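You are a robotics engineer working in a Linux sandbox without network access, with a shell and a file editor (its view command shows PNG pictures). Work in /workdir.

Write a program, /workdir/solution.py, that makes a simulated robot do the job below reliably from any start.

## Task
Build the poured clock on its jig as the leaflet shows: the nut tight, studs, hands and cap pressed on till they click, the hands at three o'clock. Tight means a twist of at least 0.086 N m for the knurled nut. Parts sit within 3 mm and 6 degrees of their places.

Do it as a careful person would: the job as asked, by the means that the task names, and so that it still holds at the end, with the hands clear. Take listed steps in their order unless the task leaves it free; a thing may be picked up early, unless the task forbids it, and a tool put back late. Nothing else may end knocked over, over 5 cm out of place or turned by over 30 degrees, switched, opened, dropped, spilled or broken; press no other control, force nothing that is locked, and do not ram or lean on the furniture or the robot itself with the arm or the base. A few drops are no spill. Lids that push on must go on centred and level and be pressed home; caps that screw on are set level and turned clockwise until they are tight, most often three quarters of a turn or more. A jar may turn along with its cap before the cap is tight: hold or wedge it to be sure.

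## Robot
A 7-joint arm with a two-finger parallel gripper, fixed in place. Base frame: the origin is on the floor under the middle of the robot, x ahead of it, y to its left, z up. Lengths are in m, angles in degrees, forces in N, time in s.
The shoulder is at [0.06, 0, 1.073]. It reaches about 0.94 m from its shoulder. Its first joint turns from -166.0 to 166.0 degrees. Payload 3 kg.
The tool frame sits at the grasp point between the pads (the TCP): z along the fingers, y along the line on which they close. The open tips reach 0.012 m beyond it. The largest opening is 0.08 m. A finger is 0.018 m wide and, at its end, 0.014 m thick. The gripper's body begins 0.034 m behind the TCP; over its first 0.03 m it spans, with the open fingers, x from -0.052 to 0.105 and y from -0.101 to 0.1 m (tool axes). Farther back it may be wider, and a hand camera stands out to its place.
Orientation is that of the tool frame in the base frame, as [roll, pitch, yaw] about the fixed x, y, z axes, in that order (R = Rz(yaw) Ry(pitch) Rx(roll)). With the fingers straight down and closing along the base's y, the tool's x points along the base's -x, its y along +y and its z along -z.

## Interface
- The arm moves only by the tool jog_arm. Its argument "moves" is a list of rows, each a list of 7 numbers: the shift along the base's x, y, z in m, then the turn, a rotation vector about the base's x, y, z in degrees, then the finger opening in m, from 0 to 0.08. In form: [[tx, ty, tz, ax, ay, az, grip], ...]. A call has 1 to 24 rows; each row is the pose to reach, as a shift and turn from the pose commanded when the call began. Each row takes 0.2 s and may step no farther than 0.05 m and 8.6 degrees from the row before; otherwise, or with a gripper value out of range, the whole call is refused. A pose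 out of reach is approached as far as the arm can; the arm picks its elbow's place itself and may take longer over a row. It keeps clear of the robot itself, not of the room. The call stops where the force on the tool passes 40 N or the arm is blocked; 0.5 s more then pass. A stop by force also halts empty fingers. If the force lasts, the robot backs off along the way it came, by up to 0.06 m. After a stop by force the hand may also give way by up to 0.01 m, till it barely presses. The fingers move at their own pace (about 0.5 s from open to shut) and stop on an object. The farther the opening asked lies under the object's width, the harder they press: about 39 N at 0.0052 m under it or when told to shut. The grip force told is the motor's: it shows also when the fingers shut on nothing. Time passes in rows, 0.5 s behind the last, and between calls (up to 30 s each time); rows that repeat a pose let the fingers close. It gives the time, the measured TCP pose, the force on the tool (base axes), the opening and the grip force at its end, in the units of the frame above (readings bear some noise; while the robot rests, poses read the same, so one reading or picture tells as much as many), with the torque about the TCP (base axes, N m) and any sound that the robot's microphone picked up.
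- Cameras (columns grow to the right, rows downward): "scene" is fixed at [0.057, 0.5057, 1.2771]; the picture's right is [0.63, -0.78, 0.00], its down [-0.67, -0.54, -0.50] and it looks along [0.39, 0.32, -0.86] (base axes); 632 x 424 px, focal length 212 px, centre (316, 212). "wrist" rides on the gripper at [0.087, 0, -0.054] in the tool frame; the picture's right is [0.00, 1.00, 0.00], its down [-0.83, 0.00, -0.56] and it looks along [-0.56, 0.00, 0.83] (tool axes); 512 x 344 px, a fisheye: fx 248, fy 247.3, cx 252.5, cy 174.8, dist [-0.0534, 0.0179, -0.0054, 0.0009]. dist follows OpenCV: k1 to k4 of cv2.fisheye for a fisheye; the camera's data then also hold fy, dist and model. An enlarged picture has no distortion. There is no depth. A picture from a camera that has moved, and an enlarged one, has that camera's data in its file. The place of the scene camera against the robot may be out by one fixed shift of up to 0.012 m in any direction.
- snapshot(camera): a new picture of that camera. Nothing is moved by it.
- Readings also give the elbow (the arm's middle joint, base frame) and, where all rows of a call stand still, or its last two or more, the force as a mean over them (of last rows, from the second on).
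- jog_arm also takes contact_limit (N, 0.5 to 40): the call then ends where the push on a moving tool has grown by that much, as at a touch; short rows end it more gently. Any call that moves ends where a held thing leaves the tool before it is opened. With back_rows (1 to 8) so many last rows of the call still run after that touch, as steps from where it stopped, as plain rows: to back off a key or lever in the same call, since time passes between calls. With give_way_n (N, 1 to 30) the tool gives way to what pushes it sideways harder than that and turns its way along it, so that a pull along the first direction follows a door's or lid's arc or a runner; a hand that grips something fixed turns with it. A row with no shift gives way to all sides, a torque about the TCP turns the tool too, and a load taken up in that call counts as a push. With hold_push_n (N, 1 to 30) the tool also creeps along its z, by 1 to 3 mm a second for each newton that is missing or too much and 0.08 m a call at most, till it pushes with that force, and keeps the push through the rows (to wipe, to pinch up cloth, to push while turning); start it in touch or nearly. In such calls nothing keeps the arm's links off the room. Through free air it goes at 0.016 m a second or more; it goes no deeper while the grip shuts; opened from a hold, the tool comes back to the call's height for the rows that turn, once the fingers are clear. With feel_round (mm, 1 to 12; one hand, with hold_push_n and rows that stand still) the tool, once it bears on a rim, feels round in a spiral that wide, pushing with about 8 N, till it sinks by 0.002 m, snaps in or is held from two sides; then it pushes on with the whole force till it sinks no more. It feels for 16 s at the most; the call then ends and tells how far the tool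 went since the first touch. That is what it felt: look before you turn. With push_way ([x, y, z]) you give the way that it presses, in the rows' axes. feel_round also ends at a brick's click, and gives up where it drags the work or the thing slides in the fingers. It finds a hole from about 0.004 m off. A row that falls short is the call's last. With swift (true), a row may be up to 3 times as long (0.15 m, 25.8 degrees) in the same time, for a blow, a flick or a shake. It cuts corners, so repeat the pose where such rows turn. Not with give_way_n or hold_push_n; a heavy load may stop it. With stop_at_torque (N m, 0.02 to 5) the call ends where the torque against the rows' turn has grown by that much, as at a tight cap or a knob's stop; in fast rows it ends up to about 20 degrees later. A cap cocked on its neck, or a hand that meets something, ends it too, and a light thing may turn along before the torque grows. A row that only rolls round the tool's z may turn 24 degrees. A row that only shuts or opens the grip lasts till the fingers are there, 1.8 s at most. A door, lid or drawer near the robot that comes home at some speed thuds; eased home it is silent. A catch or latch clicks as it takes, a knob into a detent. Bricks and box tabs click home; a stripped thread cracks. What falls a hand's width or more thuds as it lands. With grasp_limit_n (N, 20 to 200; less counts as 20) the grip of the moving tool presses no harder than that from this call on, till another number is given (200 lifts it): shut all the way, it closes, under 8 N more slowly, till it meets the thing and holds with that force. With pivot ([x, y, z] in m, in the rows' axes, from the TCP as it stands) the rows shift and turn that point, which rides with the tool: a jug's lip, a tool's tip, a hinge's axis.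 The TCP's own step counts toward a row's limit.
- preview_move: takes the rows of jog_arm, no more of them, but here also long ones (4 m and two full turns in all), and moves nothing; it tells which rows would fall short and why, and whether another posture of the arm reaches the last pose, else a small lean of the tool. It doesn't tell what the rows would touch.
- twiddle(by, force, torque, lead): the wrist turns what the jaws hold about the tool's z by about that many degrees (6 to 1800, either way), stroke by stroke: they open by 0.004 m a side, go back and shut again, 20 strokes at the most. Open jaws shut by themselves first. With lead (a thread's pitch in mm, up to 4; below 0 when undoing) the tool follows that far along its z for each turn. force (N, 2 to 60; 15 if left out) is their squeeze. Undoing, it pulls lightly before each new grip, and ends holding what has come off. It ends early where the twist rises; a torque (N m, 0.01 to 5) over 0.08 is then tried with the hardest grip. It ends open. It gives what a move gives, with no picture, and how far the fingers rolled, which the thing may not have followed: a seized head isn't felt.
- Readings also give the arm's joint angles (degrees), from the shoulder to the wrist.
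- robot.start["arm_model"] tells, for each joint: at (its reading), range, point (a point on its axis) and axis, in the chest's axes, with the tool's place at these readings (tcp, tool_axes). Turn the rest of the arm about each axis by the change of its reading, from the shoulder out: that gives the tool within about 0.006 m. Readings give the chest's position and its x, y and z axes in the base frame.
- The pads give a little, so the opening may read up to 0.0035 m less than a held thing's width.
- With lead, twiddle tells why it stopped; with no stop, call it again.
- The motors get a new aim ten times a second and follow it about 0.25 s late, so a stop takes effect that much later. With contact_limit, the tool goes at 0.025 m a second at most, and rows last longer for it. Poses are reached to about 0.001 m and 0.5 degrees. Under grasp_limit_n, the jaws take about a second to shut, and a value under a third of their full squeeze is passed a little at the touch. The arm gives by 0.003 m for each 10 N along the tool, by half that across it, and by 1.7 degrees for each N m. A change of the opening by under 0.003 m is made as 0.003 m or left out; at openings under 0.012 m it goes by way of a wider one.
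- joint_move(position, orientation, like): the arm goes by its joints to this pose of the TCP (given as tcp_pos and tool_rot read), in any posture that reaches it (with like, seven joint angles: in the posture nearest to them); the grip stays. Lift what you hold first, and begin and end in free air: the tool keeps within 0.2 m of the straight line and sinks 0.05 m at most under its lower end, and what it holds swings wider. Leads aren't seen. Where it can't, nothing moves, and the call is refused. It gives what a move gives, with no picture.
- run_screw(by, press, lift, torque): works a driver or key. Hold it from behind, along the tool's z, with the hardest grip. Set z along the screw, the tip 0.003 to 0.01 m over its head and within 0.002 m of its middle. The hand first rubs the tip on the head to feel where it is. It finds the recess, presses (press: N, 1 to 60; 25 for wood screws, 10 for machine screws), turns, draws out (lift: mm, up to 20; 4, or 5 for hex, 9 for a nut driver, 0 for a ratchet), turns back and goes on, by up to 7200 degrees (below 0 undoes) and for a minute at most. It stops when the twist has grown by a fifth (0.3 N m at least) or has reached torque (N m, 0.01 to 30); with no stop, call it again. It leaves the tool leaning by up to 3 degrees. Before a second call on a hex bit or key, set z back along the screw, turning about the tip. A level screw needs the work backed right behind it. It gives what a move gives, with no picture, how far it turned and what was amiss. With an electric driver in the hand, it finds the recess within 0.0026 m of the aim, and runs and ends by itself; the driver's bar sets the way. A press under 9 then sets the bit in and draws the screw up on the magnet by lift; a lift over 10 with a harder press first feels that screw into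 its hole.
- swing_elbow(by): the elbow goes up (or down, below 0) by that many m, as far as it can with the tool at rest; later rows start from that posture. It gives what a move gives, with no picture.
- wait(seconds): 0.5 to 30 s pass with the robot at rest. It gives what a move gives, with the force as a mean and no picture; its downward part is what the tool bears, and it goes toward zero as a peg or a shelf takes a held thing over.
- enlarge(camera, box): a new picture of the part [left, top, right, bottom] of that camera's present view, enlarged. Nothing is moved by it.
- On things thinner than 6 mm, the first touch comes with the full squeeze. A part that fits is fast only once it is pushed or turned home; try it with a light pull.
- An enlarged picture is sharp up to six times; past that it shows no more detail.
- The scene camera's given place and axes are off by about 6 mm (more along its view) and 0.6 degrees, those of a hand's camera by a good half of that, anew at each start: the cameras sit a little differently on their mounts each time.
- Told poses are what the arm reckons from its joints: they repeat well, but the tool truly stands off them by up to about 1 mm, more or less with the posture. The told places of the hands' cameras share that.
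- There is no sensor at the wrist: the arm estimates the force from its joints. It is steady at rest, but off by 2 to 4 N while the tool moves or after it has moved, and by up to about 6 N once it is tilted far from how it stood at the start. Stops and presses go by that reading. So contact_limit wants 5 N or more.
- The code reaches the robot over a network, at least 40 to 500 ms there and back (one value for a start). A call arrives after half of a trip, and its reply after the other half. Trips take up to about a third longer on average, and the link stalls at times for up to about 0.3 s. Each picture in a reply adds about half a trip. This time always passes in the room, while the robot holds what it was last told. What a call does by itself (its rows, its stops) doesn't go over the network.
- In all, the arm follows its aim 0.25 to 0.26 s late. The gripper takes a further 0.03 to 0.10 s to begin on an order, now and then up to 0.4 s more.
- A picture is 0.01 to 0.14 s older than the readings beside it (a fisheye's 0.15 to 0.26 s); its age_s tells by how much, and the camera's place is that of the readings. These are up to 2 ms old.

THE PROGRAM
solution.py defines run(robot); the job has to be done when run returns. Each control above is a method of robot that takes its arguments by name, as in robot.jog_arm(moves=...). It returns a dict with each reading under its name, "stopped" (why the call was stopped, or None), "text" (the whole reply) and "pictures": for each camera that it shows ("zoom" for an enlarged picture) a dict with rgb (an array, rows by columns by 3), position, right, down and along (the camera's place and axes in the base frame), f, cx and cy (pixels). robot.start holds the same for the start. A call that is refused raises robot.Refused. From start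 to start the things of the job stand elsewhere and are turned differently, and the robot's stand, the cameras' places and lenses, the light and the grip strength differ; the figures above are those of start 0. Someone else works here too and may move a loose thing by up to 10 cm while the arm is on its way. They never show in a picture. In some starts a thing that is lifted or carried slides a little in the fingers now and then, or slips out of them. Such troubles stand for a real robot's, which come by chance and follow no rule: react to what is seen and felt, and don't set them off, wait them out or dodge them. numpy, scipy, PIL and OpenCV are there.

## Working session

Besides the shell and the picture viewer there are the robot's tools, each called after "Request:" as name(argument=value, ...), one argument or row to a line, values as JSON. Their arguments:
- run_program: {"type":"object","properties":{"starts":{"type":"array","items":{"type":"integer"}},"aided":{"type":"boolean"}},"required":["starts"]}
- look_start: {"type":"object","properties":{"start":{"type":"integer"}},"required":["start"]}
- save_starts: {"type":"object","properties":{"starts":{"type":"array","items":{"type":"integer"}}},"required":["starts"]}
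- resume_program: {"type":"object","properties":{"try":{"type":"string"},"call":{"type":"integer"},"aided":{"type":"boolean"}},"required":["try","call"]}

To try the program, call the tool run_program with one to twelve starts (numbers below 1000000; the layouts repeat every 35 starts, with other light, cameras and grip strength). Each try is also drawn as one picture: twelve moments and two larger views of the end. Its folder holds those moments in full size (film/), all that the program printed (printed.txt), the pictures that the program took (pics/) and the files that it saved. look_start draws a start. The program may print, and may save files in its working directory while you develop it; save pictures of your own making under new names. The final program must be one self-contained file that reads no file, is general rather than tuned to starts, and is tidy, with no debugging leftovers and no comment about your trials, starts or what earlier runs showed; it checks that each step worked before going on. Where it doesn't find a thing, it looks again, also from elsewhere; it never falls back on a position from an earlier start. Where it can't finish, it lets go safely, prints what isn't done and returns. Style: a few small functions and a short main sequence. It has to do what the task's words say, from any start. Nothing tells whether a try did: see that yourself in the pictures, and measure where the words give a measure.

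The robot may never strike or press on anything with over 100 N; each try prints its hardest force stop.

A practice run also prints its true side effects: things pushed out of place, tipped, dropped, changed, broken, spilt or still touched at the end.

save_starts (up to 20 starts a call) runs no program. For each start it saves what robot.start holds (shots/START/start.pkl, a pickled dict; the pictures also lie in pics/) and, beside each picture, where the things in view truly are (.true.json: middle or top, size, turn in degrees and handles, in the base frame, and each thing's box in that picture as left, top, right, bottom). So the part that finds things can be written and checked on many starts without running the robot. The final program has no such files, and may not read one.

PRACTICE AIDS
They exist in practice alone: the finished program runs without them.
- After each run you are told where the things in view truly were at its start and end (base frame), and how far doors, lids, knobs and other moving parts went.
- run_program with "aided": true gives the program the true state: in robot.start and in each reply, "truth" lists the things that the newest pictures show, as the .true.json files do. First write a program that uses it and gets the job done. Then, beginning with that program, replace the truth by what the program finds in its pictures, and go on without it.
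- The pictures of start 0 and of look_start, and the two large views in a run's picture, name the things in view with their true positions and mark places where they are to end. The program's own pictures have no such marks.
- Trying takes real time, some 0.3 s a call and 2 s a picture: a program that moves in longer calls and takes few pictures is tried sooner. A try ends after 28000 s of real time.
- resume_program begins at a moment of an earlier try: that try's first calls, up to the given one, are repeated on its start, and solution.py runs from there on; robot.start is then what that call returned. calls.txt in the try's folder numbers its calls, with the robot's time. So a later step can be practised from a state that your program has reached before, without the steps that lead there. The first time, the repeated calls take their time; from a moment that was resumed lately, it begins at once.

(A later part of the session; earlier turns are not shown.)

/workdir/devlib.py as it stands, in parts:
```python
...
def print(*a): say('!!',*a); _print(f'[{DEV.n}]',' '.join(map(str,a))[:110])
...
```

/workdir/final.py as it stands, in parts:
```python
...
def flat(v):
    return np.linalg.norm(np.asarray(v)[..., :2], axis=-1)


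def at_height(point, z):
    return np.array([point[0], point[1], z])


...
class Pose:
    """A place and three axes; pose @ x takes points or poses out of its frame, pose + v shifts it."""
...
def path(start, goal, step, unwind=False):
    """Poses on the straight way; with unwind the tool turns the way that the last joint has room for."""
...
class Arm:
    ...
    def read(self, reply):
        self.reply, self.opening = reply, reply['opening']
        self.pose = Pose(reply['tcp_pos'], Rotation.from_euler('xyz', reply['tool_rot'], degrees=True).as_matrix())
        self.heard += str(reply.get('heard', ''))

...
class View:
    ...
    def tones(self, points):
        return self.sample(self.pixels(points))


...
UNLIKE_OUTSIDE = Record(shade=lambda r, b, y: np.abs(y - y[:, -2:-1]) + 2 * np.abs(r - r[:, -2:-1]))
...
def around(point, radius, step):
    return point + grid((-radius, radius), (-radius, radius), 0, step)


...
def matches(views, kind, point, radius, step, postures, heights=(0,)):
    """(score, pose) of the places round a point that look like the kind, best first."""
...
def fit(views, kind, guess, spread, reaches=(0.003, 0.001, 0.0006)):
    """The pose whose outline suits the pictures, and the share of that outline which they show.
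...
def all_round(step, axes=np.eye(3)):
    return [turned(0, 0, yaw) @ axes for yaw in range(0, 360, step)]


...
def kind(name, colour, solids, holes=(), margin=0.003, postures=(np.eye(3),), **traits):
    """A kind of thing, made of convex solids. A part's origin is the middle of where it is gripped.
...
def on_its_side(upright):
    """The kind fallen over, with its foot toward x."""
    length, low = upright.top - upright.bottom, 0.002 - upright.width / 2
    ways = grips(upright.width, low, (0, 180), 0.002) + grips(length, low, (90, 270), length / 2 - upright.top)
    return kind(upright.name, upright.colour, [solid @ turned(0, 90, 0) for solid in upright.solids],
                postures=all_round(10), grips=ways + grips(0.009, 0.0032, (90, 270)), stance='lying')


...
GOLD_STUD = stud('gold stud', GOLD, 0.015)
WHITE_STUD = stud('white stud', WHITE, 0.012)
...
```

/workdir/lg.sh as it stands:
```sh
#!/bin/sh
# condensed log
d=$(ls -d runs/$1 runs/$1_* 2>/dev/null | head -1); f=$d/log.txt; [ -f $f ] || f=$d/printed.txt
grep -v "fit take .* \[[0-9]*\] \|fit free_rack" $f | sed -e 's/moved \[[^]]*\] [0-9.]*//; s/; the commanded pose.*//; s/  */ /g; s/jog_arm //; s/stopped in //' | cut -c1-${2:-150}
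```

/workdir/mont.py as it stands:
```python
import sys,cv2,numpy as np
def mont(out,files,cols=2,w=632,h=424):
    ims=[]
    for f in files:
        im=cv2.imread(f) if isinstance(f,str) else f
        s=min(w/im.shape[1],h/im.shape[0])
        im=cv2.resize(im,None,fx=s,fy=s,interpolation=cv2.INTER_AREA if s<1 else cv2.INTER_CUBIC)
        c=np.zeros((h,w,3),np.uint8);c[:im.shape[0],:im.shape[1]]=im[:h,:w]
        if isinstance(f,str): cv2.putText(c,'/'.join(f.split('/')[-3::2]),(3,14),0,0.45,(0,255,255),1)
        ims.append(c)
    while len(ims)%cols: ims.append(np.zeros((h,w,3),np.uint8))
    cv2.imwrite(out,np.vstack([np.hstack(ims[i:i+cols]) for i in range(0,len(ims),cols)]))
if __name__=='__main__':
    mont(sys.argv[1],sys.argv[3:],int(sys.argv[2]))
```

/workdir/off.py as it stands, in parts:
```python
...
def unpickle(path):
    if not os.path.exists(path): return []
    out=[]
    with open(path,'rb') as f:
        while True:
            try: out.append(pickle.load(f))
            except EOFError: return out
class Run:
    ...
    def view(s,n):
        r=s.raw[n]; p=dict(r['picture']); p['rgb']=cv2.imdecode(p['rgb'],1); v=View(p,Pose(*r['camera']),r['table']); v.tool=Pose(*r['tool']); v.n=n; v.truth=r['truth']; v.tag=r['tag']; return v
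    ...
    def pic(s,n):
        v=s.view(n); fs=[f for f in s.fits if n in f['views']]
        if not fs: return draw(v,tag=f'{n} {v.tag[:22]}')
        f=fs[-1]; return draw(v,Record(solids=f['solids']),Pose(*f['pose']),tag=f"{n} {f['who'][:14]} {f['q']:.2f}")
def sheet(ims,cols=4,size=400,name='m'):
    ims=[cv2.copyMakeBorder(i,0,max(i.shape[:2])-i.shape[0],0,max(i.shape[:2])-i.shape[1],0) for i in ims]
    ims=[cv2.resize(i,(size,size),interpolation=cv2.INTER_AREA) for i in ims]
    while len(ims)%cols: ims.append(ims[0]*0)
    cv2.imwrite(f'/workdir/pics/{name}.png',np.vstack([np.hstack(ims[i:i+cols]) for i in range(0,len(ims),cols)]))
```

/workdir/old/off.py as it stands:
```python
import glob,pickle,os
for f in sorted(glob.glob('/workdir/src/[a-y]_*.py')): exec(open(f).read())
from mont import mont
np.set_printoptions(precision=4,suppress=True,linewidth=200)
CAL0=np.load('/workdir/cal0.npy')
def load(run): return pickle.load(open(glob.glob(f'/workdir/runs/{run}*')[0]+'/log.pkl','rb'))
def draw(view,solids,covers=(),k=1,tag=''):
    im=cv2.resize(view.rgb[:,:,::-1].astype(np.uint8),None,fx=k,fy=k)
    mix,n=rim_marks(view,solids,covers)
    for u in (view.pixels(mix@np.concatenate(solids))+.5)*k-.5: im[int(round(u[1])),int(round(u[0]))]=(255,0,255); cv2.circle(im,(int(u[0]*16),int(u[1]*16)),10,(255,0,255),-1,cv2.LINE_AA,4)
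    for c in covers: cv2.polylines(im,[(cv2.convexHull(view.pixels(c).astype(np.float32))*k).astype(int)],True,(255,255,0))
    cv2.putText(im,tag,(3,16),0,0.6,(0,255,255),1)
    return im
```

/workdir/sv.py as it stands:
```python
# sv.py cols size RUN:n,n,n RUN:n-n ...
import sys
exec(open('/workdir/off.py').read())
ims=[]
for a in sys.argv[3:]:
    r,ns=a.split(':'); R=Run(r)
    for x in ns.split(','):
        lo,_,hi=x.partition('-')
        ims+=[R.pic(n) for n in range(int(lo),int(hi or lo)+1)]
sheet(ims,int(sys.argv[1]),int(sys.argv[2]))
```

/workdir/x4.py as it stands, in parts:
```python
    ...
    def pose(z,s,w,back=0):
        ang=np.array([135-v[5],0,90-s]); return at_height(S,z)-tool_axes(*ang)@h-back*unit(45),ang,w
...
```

```bash
cd /workdir && cat > u7.py <<'EOF'
exec(open('/workdir/off.py').read())
R=Run('030_start7')
for n in (1,2,3,4,5,25,26):
    print(n,[(t['centre'],t['tilt']) for t in R.raw[n]['truth'] if 'stud' in t['name'] and t['tilt']>3])
PEG=kind('peg',UNLIKE_OUTSIDE,[GOLD_STUD.solids[1]*[1,1,-1]])
def rough(views,pose):
    out=[]
    for v in views:
        y=v.tones(around(pose@[0,0,0.0045],0.003,0.0003))[2]
        out.append(np.std(y-ndimage.gaussian_filter(y,4)))
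    return np.round(out,3)
for run in sorted(glob.glob('/workdir/runs/030_*'))+['/workdir/runs/028_start5','/workdir/runs/028_start17']:
    R=Run(os.path.basename(run)+'') ; R.dir=run; R.raw={v['n']:v for v in unpickle(run+'/views.pkl')}; R.fits=unpickle(run+'/fits.pkl')
    for f in R.fits:
        if f['who']=='examine' and 'stud' in f['kind'] and f['q']>.6 and f['solids'][1][:,2].min()<-0.011:
            V=[R.view(n) for n in f['views']]; P=Pose(*f['pose'])
            t=min([t for t in V[0].truth if 'stud' in t['name'] and 'rack' not in t['name']],key=lambda t:flat(np.array(t['centre'])-P.pos),default={'tilt':None})
            print(run[-10:],f['kind'][:1],f['views'][0],t['tilt'],round(fit(V,PEG,P,np.array([.0005,.0005,.001,.01,.01,.01]),(0.001,0.0006))[1],2),rough(V,P),end=' | ')
    print()
EOF
python3 u7.py;  python3 sv.py 4 400 030_start7:26,27,31,32
```

```text
1 [([0.825, 0.099, 0.748], 180)]
2 [([0.825, 0.099, 0.748], 180)]
3 [([0.825, 0.099, 0.748], 180)]
4 []
5 []
25 [([0.825, 0.099, 0.748], 180)]
26 [([0.825, 0.099, 0.748], 180)]
030_start0 g 26 0 0.11 [0.016 0.016] | 030_start0 w 34 0 0.23 [0.006 0.006] | 030_start0 g 42 0 0.11 [0.015 0.016] | 030_start0 g 78 0 0.1 [0.014 0.016] | 030_start0 g 84 0 0.11 [0.015 0.016] | 030_start0 g 90 0 0.11 [0.014 0.016] | 030_start0 g 95 0 0.09 [0.014 0.017] | 030_start0 g 101 0 0.1 [0.014 0.016] | 030_start0 g 106 0 0.1 [0.014 0.016] | 030_start0 g 111 0 0.1 [0.014 0.015] | 030_start0 g 116 180 0.95 [0.116 0.088] | 
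030_start1 g 26 0 0.14 [0.017 0.016] | 030_start1 w 34 0 0.26 [0.007 0.008] | 
30_start13 w 26 11 0.18 [0.008 0.008] | 30_start13 g 34 0 0.08 [0.01  0.009] | 30_start13 w 42 0 0.21 [0.003 0.004] | 
30_start14 g 26 0 0.08 [0.011 0.014] | 30_start14 g 31 0 0.07 [0.01  0.014] | 
30_start17 g 26 0 0.09 [0.011 0.01 ] | 30_start17 w 33 0 0.26 [0.005 0.006] | 30_start17 w 45 0 0.19 [0.006 0.031] | 
030_start2 w 26 0 0.23 [0.005 0.005] | 030_start2 w 34 0 0.26 [0.006 0.005] | 030_start2 g 69 0 0.12 [0.013 0.013] | 030_start2 g 74 0 0.1 [0.013 0.015] | 
030_start3 g 26 0 0.08 [0.008 0.012] | 030_start3 w 34 0 0.16 [0.004 0.005] | 030_start3 w 42 0 0.13 [0.003 0.004] | 
030_start4 w 26 0 0.21 [0.004 0.004] | 030_start4 w 34 0 0.17 [0.004 0.004] | 030_start4 w 39 0 0.19 [0.004 0.004] | 030_start4 g 47 0 0.07 [0.01  0.011] | 030_start4 g 52 0 0.07 [0.01  0.012] | 

030_start7 w 26 180 0.37 [0.063 0.051] | 030_start7 g 34 0 0.18 [0.02  0.023] | 030_start7 w 42 0 0.22 [0.008 0.011] | 
030_start8 w 26 0 0.23 [0.008 0.009] | 030_start8 w 33 90 0.21 [0.114 0.142] | 
030_start9 g 26 0 0.09 [0.013 0.014] | 
028_start5 w 26 0 0.24 [0.007 0.006] | 028_start5 w 34 0 0.17 [0.006 0.006] | 028_start5 g 70 0 0.1 [0.016 0.016] | 028_start5 g 75 0 0.1 [0.015 0.015] | 028_start5 g 82 0 0.1 [0.015 0.015] | 028_start5 g 89 0 0.11 [0.014 0.017] | 028_start5 w 94 0 0.23 [0.006 0.006] | 028_start5 w 99 0 0.22 [0.007 0.006] | 028_start5 w 104 0 0.22 [0.007 0.006] | 028_start5 w 109 0 0.25 [0.006 0.006] | 028_start5 w 114 0 0.23 [0.006 0.006] | 028_start5 w 119 0 0.23 [0.007 0.006] | 028_start5 w 129 0 0.21 [0.007 0.007] | 028_start5 w 139 0 0.22 [0.007 0.006] | 
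28_start17 g 26 0 0.1 [0.012 0.01 ] | 28_start17 w 34 0 0.2 [0.006 0.006] | 28_start17 w 42 0 0.17 [0.005 0.005] | 28_start17 g 90 0 0.09 [0.013 0.012] | 
```

View /workdir/pics/m.png

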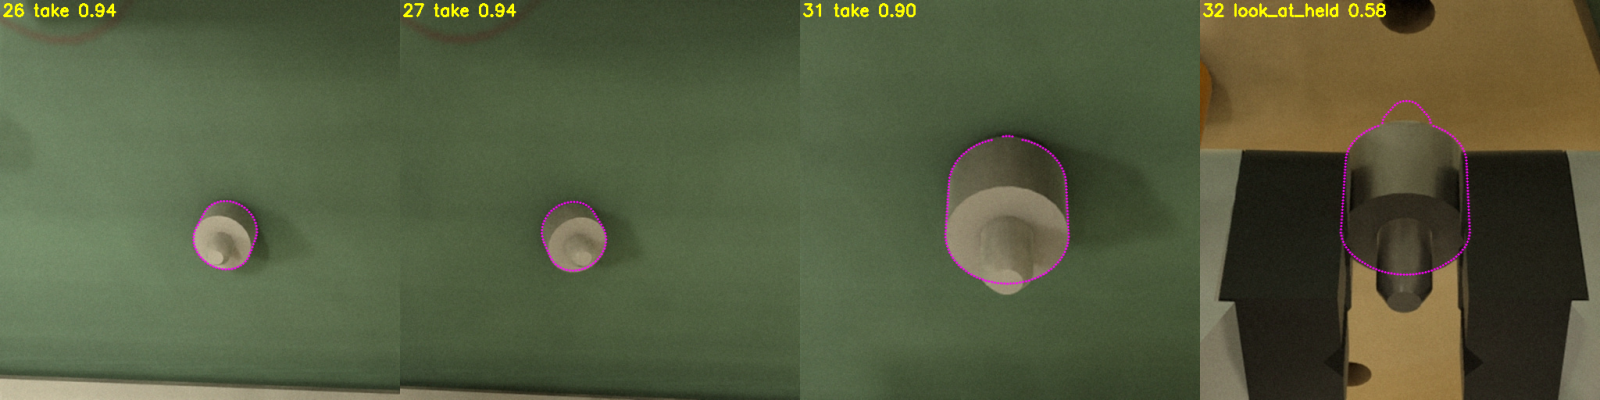

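```bash
cd /workdir && python3 - <<'EOF'
exec(open('/workdir/off.py').read())
ims=[]
for run in ('029_start5','030_start2'):
    R=Run(run)
    for f in R.fits:
        if f['who']=='look_at_held' and 'stud' not in f['kind'] : ims.append(R.pic(f['views'][0]))
R=Run('029_start5'); ims.append(R.pic(max(R.raw)))
sheet(ims,4,400)
EOF
./lg.sh 029_start5 170 | tail -45
```

```text
[520 1530] == set_hand hour hand 3
[526 1575] fit examine white stud upright [8, 9] [0.4964 0.3243 0.7628] yaw 0.1 tilt 0.0 q 0.58 
[526 1575] fit examine hour hand upright [8, 9] [0.4974 0.3254 0.7595] yaw -54.7 tilt 0.0 q 0.98 
[526 1575] fit examine white stud lying [8, 9] [0.4973 0.3252 0.7634] yaw -59.5 tilt 0.0 q 0.57 
[526 1575] fit examine white stud inverted [8, 9] [0.4964 0.3243 0.7621] yaw 0.0 tilt 0.0 q 0.58 
[526 1575] grip at [ 0.322 -0.053 0.759] yaw 80 lean 0 shift 0 tips -1.5 w 0.014 clear [191. 178. 123. 170. 127.] over -238
[528 1594] fit take hour hand [8, 9, 10] [0.4975 0.3259 0.7589] yaw -54.2 tilt 1.6 q 0.94 
[533 1605] fit look_at_held hour hand [11] [0.3074 0.5906 0.8346] yaw -45.1 tilt 1.0 q 0.93 
[533 1605] held [-0.0618 -0.2764 9.6032] w 0.0129 37.1 aim-pose [ 0.2189 -0.1935 0.4332] [41, 37, 29, 106, -25, 43, -52]
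[535 1609] # [0.3077, 0.5908, 0.8151] F [0.4, 0.4, 1.1] w 0.0129 row 7: touch
[536 1626] # [0.3068, 0.5912, 0.8101] F [1.5, -1.6, 9.7] w 0.0129 {'the tool went since the first touch': [-0.0005, 0.0001, -0.005]}
[537 1628] lowered: tool-goal [-0.1 0.3 1.297] F [0.8, -1.1, 10.4]
[538 1629] # [0.3071, 0.5912, 0.8088] F [0.1, -3.8, 14.3] w 0.0129 {'heard': 'snap'}
[539 1630] pressed True [0.3 0. 0.097]
[545 1640] fit set_hand hour hand [12, 13] [0.307 0.591 0.7994] yaw -45.7 tilt 0.2 q 0.92 
[545 1640] == set_hand minute hand 12
[551 1685] fit examine white stud upright [15, 16] [0.5587 0.2832 0.7633] yaw 6.1 tilt 27.8 q 0.67 
[551 1685] fit examine hour hand upright [15, 16] [0.5591 0.2835 0.7592] yaw 35.7 tilt 0.0 q 0.83 
[551 1685] fit examine minute hand upright [15, 16] [0.559 0.2833 0.7596] yaw 36.2 tilt 0.0 q 1.00 
[551 1685] fit examine white stud lying [15, 16] [0.5585 0.2834 0.7625] yaw 31.6 tilt 0.0 q 0.59 
[551 1685] fit examine white stud inverted [15, 16] [0.5578 0.2823 0.7625] yaw 0.0 tilt 0.0 q 0.62 
[551 1685] grip at [ 0.395 -0.039 0.76 ] yaw -9 lean 0 shift 0 tips -1.5 w 0.014 clear [192. 188. 169. 153. 140.] over -210
[553 1702] fit take minute hand [15, 16, 17] [0.5589 0.2833 0.7599] yaw 36.1 tilt 1.4 q 1.00 
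[558 1713] fit look_at_held minute hand [18] [0.3066 0.5897 0.8337] yaw 45.1 tilt 0.9 q 0.75 
[558 1713] held [-0.0463 -0.106 10.5361] w 0.0129 37.0 aim-pose [0.7358 0.4909 0.1326] [56, 34, 12, 107, -10, 40, 29]
[560 1717] lowered: tool-goal [-0.4305 -0.1827 0.7674] F [0.3, 2.1, 2.1]
[561 1718] # [0.307, 0.5901, 0.8176] F [-1.0, -0.6, 8.6] w 0.0129 
[562 1720] # [0.3073, 0.5906, 0.8176] F [-0.9, -1.9, 12.2] w 0.0129 
[563 1721] # [0.307, 0.5908, 0.8163] F [-1.5, -2.8, 15.5] w 0.0129 {'heard': 'snap'}
[564 1722] pressed True [-0.0305 -0.0827 -0.5326]
[570 1729] fit set_hand minute hand [19, 20] [0.3071 0.59 0.8059] yaw 44.3 tilt 0.8 q 0.79 
[570 1729] == set_cap
[576 1738] fit examine cap upright [22, 23] [0.4953 0.2432 0.7616] yaw 0.1 tilt 0.0 q 1.00 
[576 1738] grip at [ 0.378 -0.113 0.762] yaw -30 lean 0 shift 0 tips -2.0 w 0.012 clear [210. 203. 172. 181. 155.] over -284
[578 1748] fit take cap [22, 23, 24] [0.4952 0.2432 0.7615] yaw 0.0 tilt 0.7 q 0.98 
[583 1759] fit look_at_held cap [25] [0.3077 0.5902 0.8357] yaw 45.0 tilt 0.3 q 0.60 
[583 1759] held [ 0.0907 -0.3039 9.2288] w 0.0109 37.3 aim-pose [-0.1912 -0.0941 0.0223] [55, 34, 13, 107, -11, 40, 14]
[585 1763] lowered: tool-goal [0.226 0.1646 1.3714] F [-1.2, 1.1, 4.7]
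[586 1764] # [0.3075, 0.5909, 0.825] F [-1.9, -1.0, 9.6] w 0.0109 
[587 1766] # [0.3074, 0.591, 0.8242] F [-2.2, -3.0, 13.8] w 0.0109 {'heard': 'snap'}
[588 1767] pressed True [-0.174 -0.3354 0.1714]
[594 1774] fit set_cap cap [26, 27] [0.307 0.5902 0.8165] yaw 0.0 tilt 0.1 q 1.00 
[595 1776] end
```

View /workdir/pics/m.png

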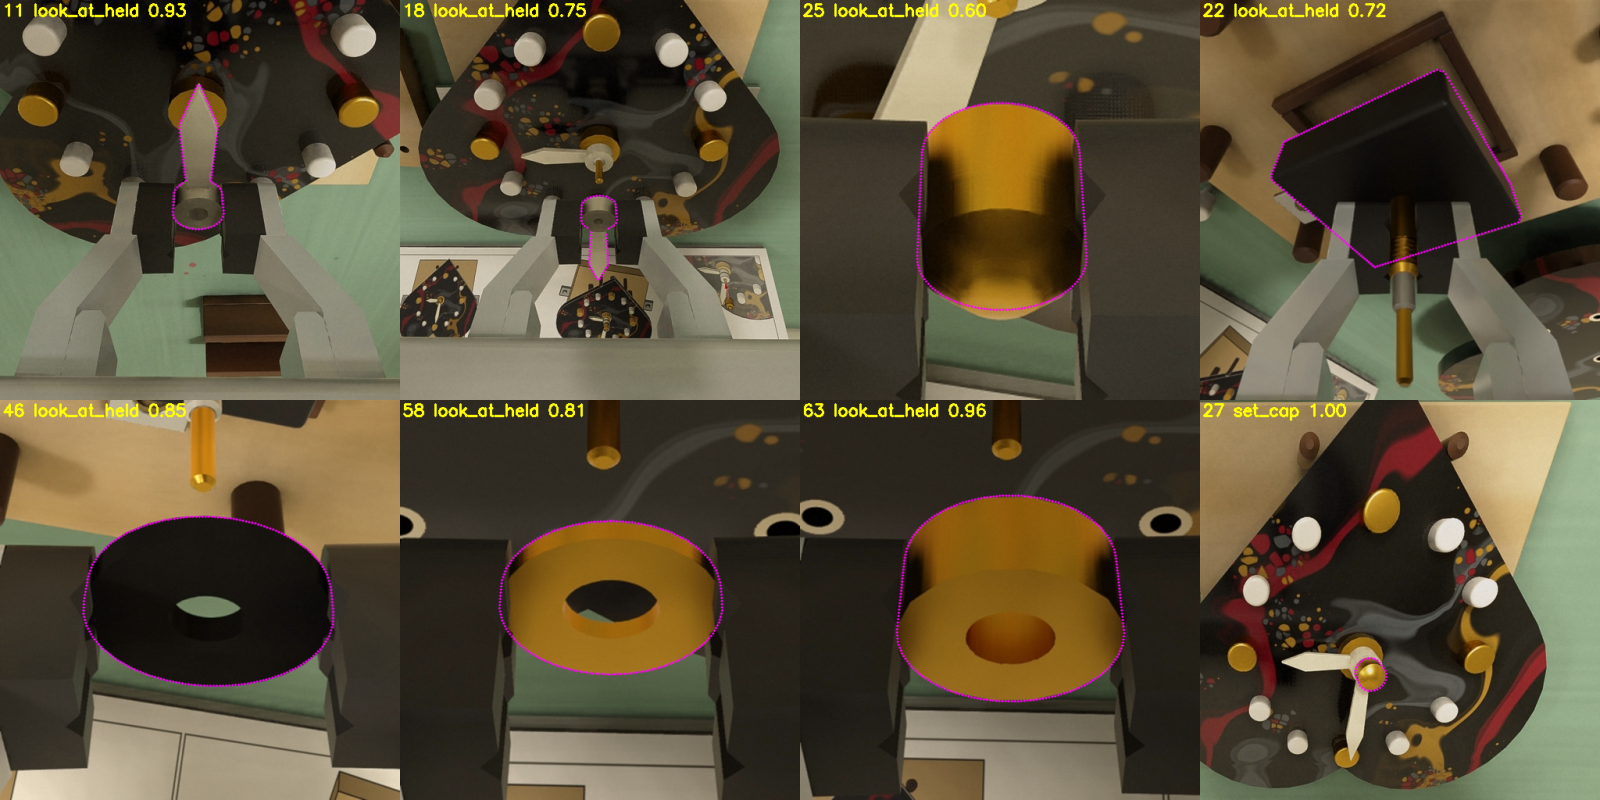

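```bash
cd /workdir && cat > u8.py <<'EOF'
exec(open('/workdir/off.py').read())
import collections
res=collections.defaultdict(list)
for run in sorted(glob.glob('/workdir/runs/030_*')):
    R=Run('030_start0'); R.raw={v['n']:v for v in unpickle(run+'/views.pkl')}
    for n,r in R.raw.items():
        if 'stud_in_the_way' in r['tag'] and r['tag'].startswith('survey'):
            v=R.view(n); c=v.camera.pos
            for K in (GOLD_STUD,WHITE_STUD):
                L=on_its_side(K)
                for t in r['truth']:
                    if K.name.split()[0] in t['name'] and 'hour stud' in t['name'] and flat(np.array(t['centre'])-c)<0.17 and (t['tilt']>5 or n<27):
                        p=at_height(t['centre'],0.755)
                        a=matches([v],K,p,0.012,0.001,K.postures); b=matches([v],L,p,0.012,0.001,all_round(30))
                        res[K.name,t['tilt']>5 and t['tilt']].append((round(float(a[0][0]),2) if a else 0,round(float(b[0][0]),2) if b else 0))
for k,v in res.items(): print(k,len(v),sorted(v)[:14])
EOF
python3 u8.py
```

```text
('gold stud', False) 13 [(0.72, 0.66), (0.73, 0.67), (0.8, 0.71), (0.8, 0.76), (0.81, 0.71), (0.82, 0.71), (0.85, 0.71), (0.85, 0.73), (0.85, 0.73), (0.87, 0.73), (0.87, 0.74), (0.88, 0.73), (0.92, 0.72)]
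('white stud', False) 28 [(0.74, 0.74), (0.76, 0.75), (0.76, 0.76), (0.77, 0.75), (0.78, 0.64), (0.78, 0.76), (0.79, 0.72), (0.79, 0.73), (0.79, 0.74), (0.8, 0.66), (0.8, 0.74), (0.81, 0.74), (0.81, 0.75), (0.81, 0.76)]
('white stud', 11) 1 [(0.87, 0.72)]
('white stud', 90) 6 [(0.72, 0.79), (0.73, 0.65), (0.74, 0.75), (0.79, 0.76), (0.8, 0.77), (0.81, 0.77)]
('gold stud', 90) 9 [(0.61, 0.63), (0.61, 0.66), (0.67, 0.68), (0.74, 0.72), (0.74, 0.72), (0.74, 0.73), (0.74, 0.73), (0.77, 0.73), (0.77, 0.73)]
('gold stud', 49) 3 [(0.27, 0.27), (0.34, 0.34), (0.42, 0.42)]
('gold stud', 50) 3 [(0.57, 0.57), (0.57, 0.57), (0.86, 0.74)]
('white stud', 180) 4 [(0.85, 0.75), (0.89, 0.72), (0.91, 0.72), (0.91, 0.72)]
```

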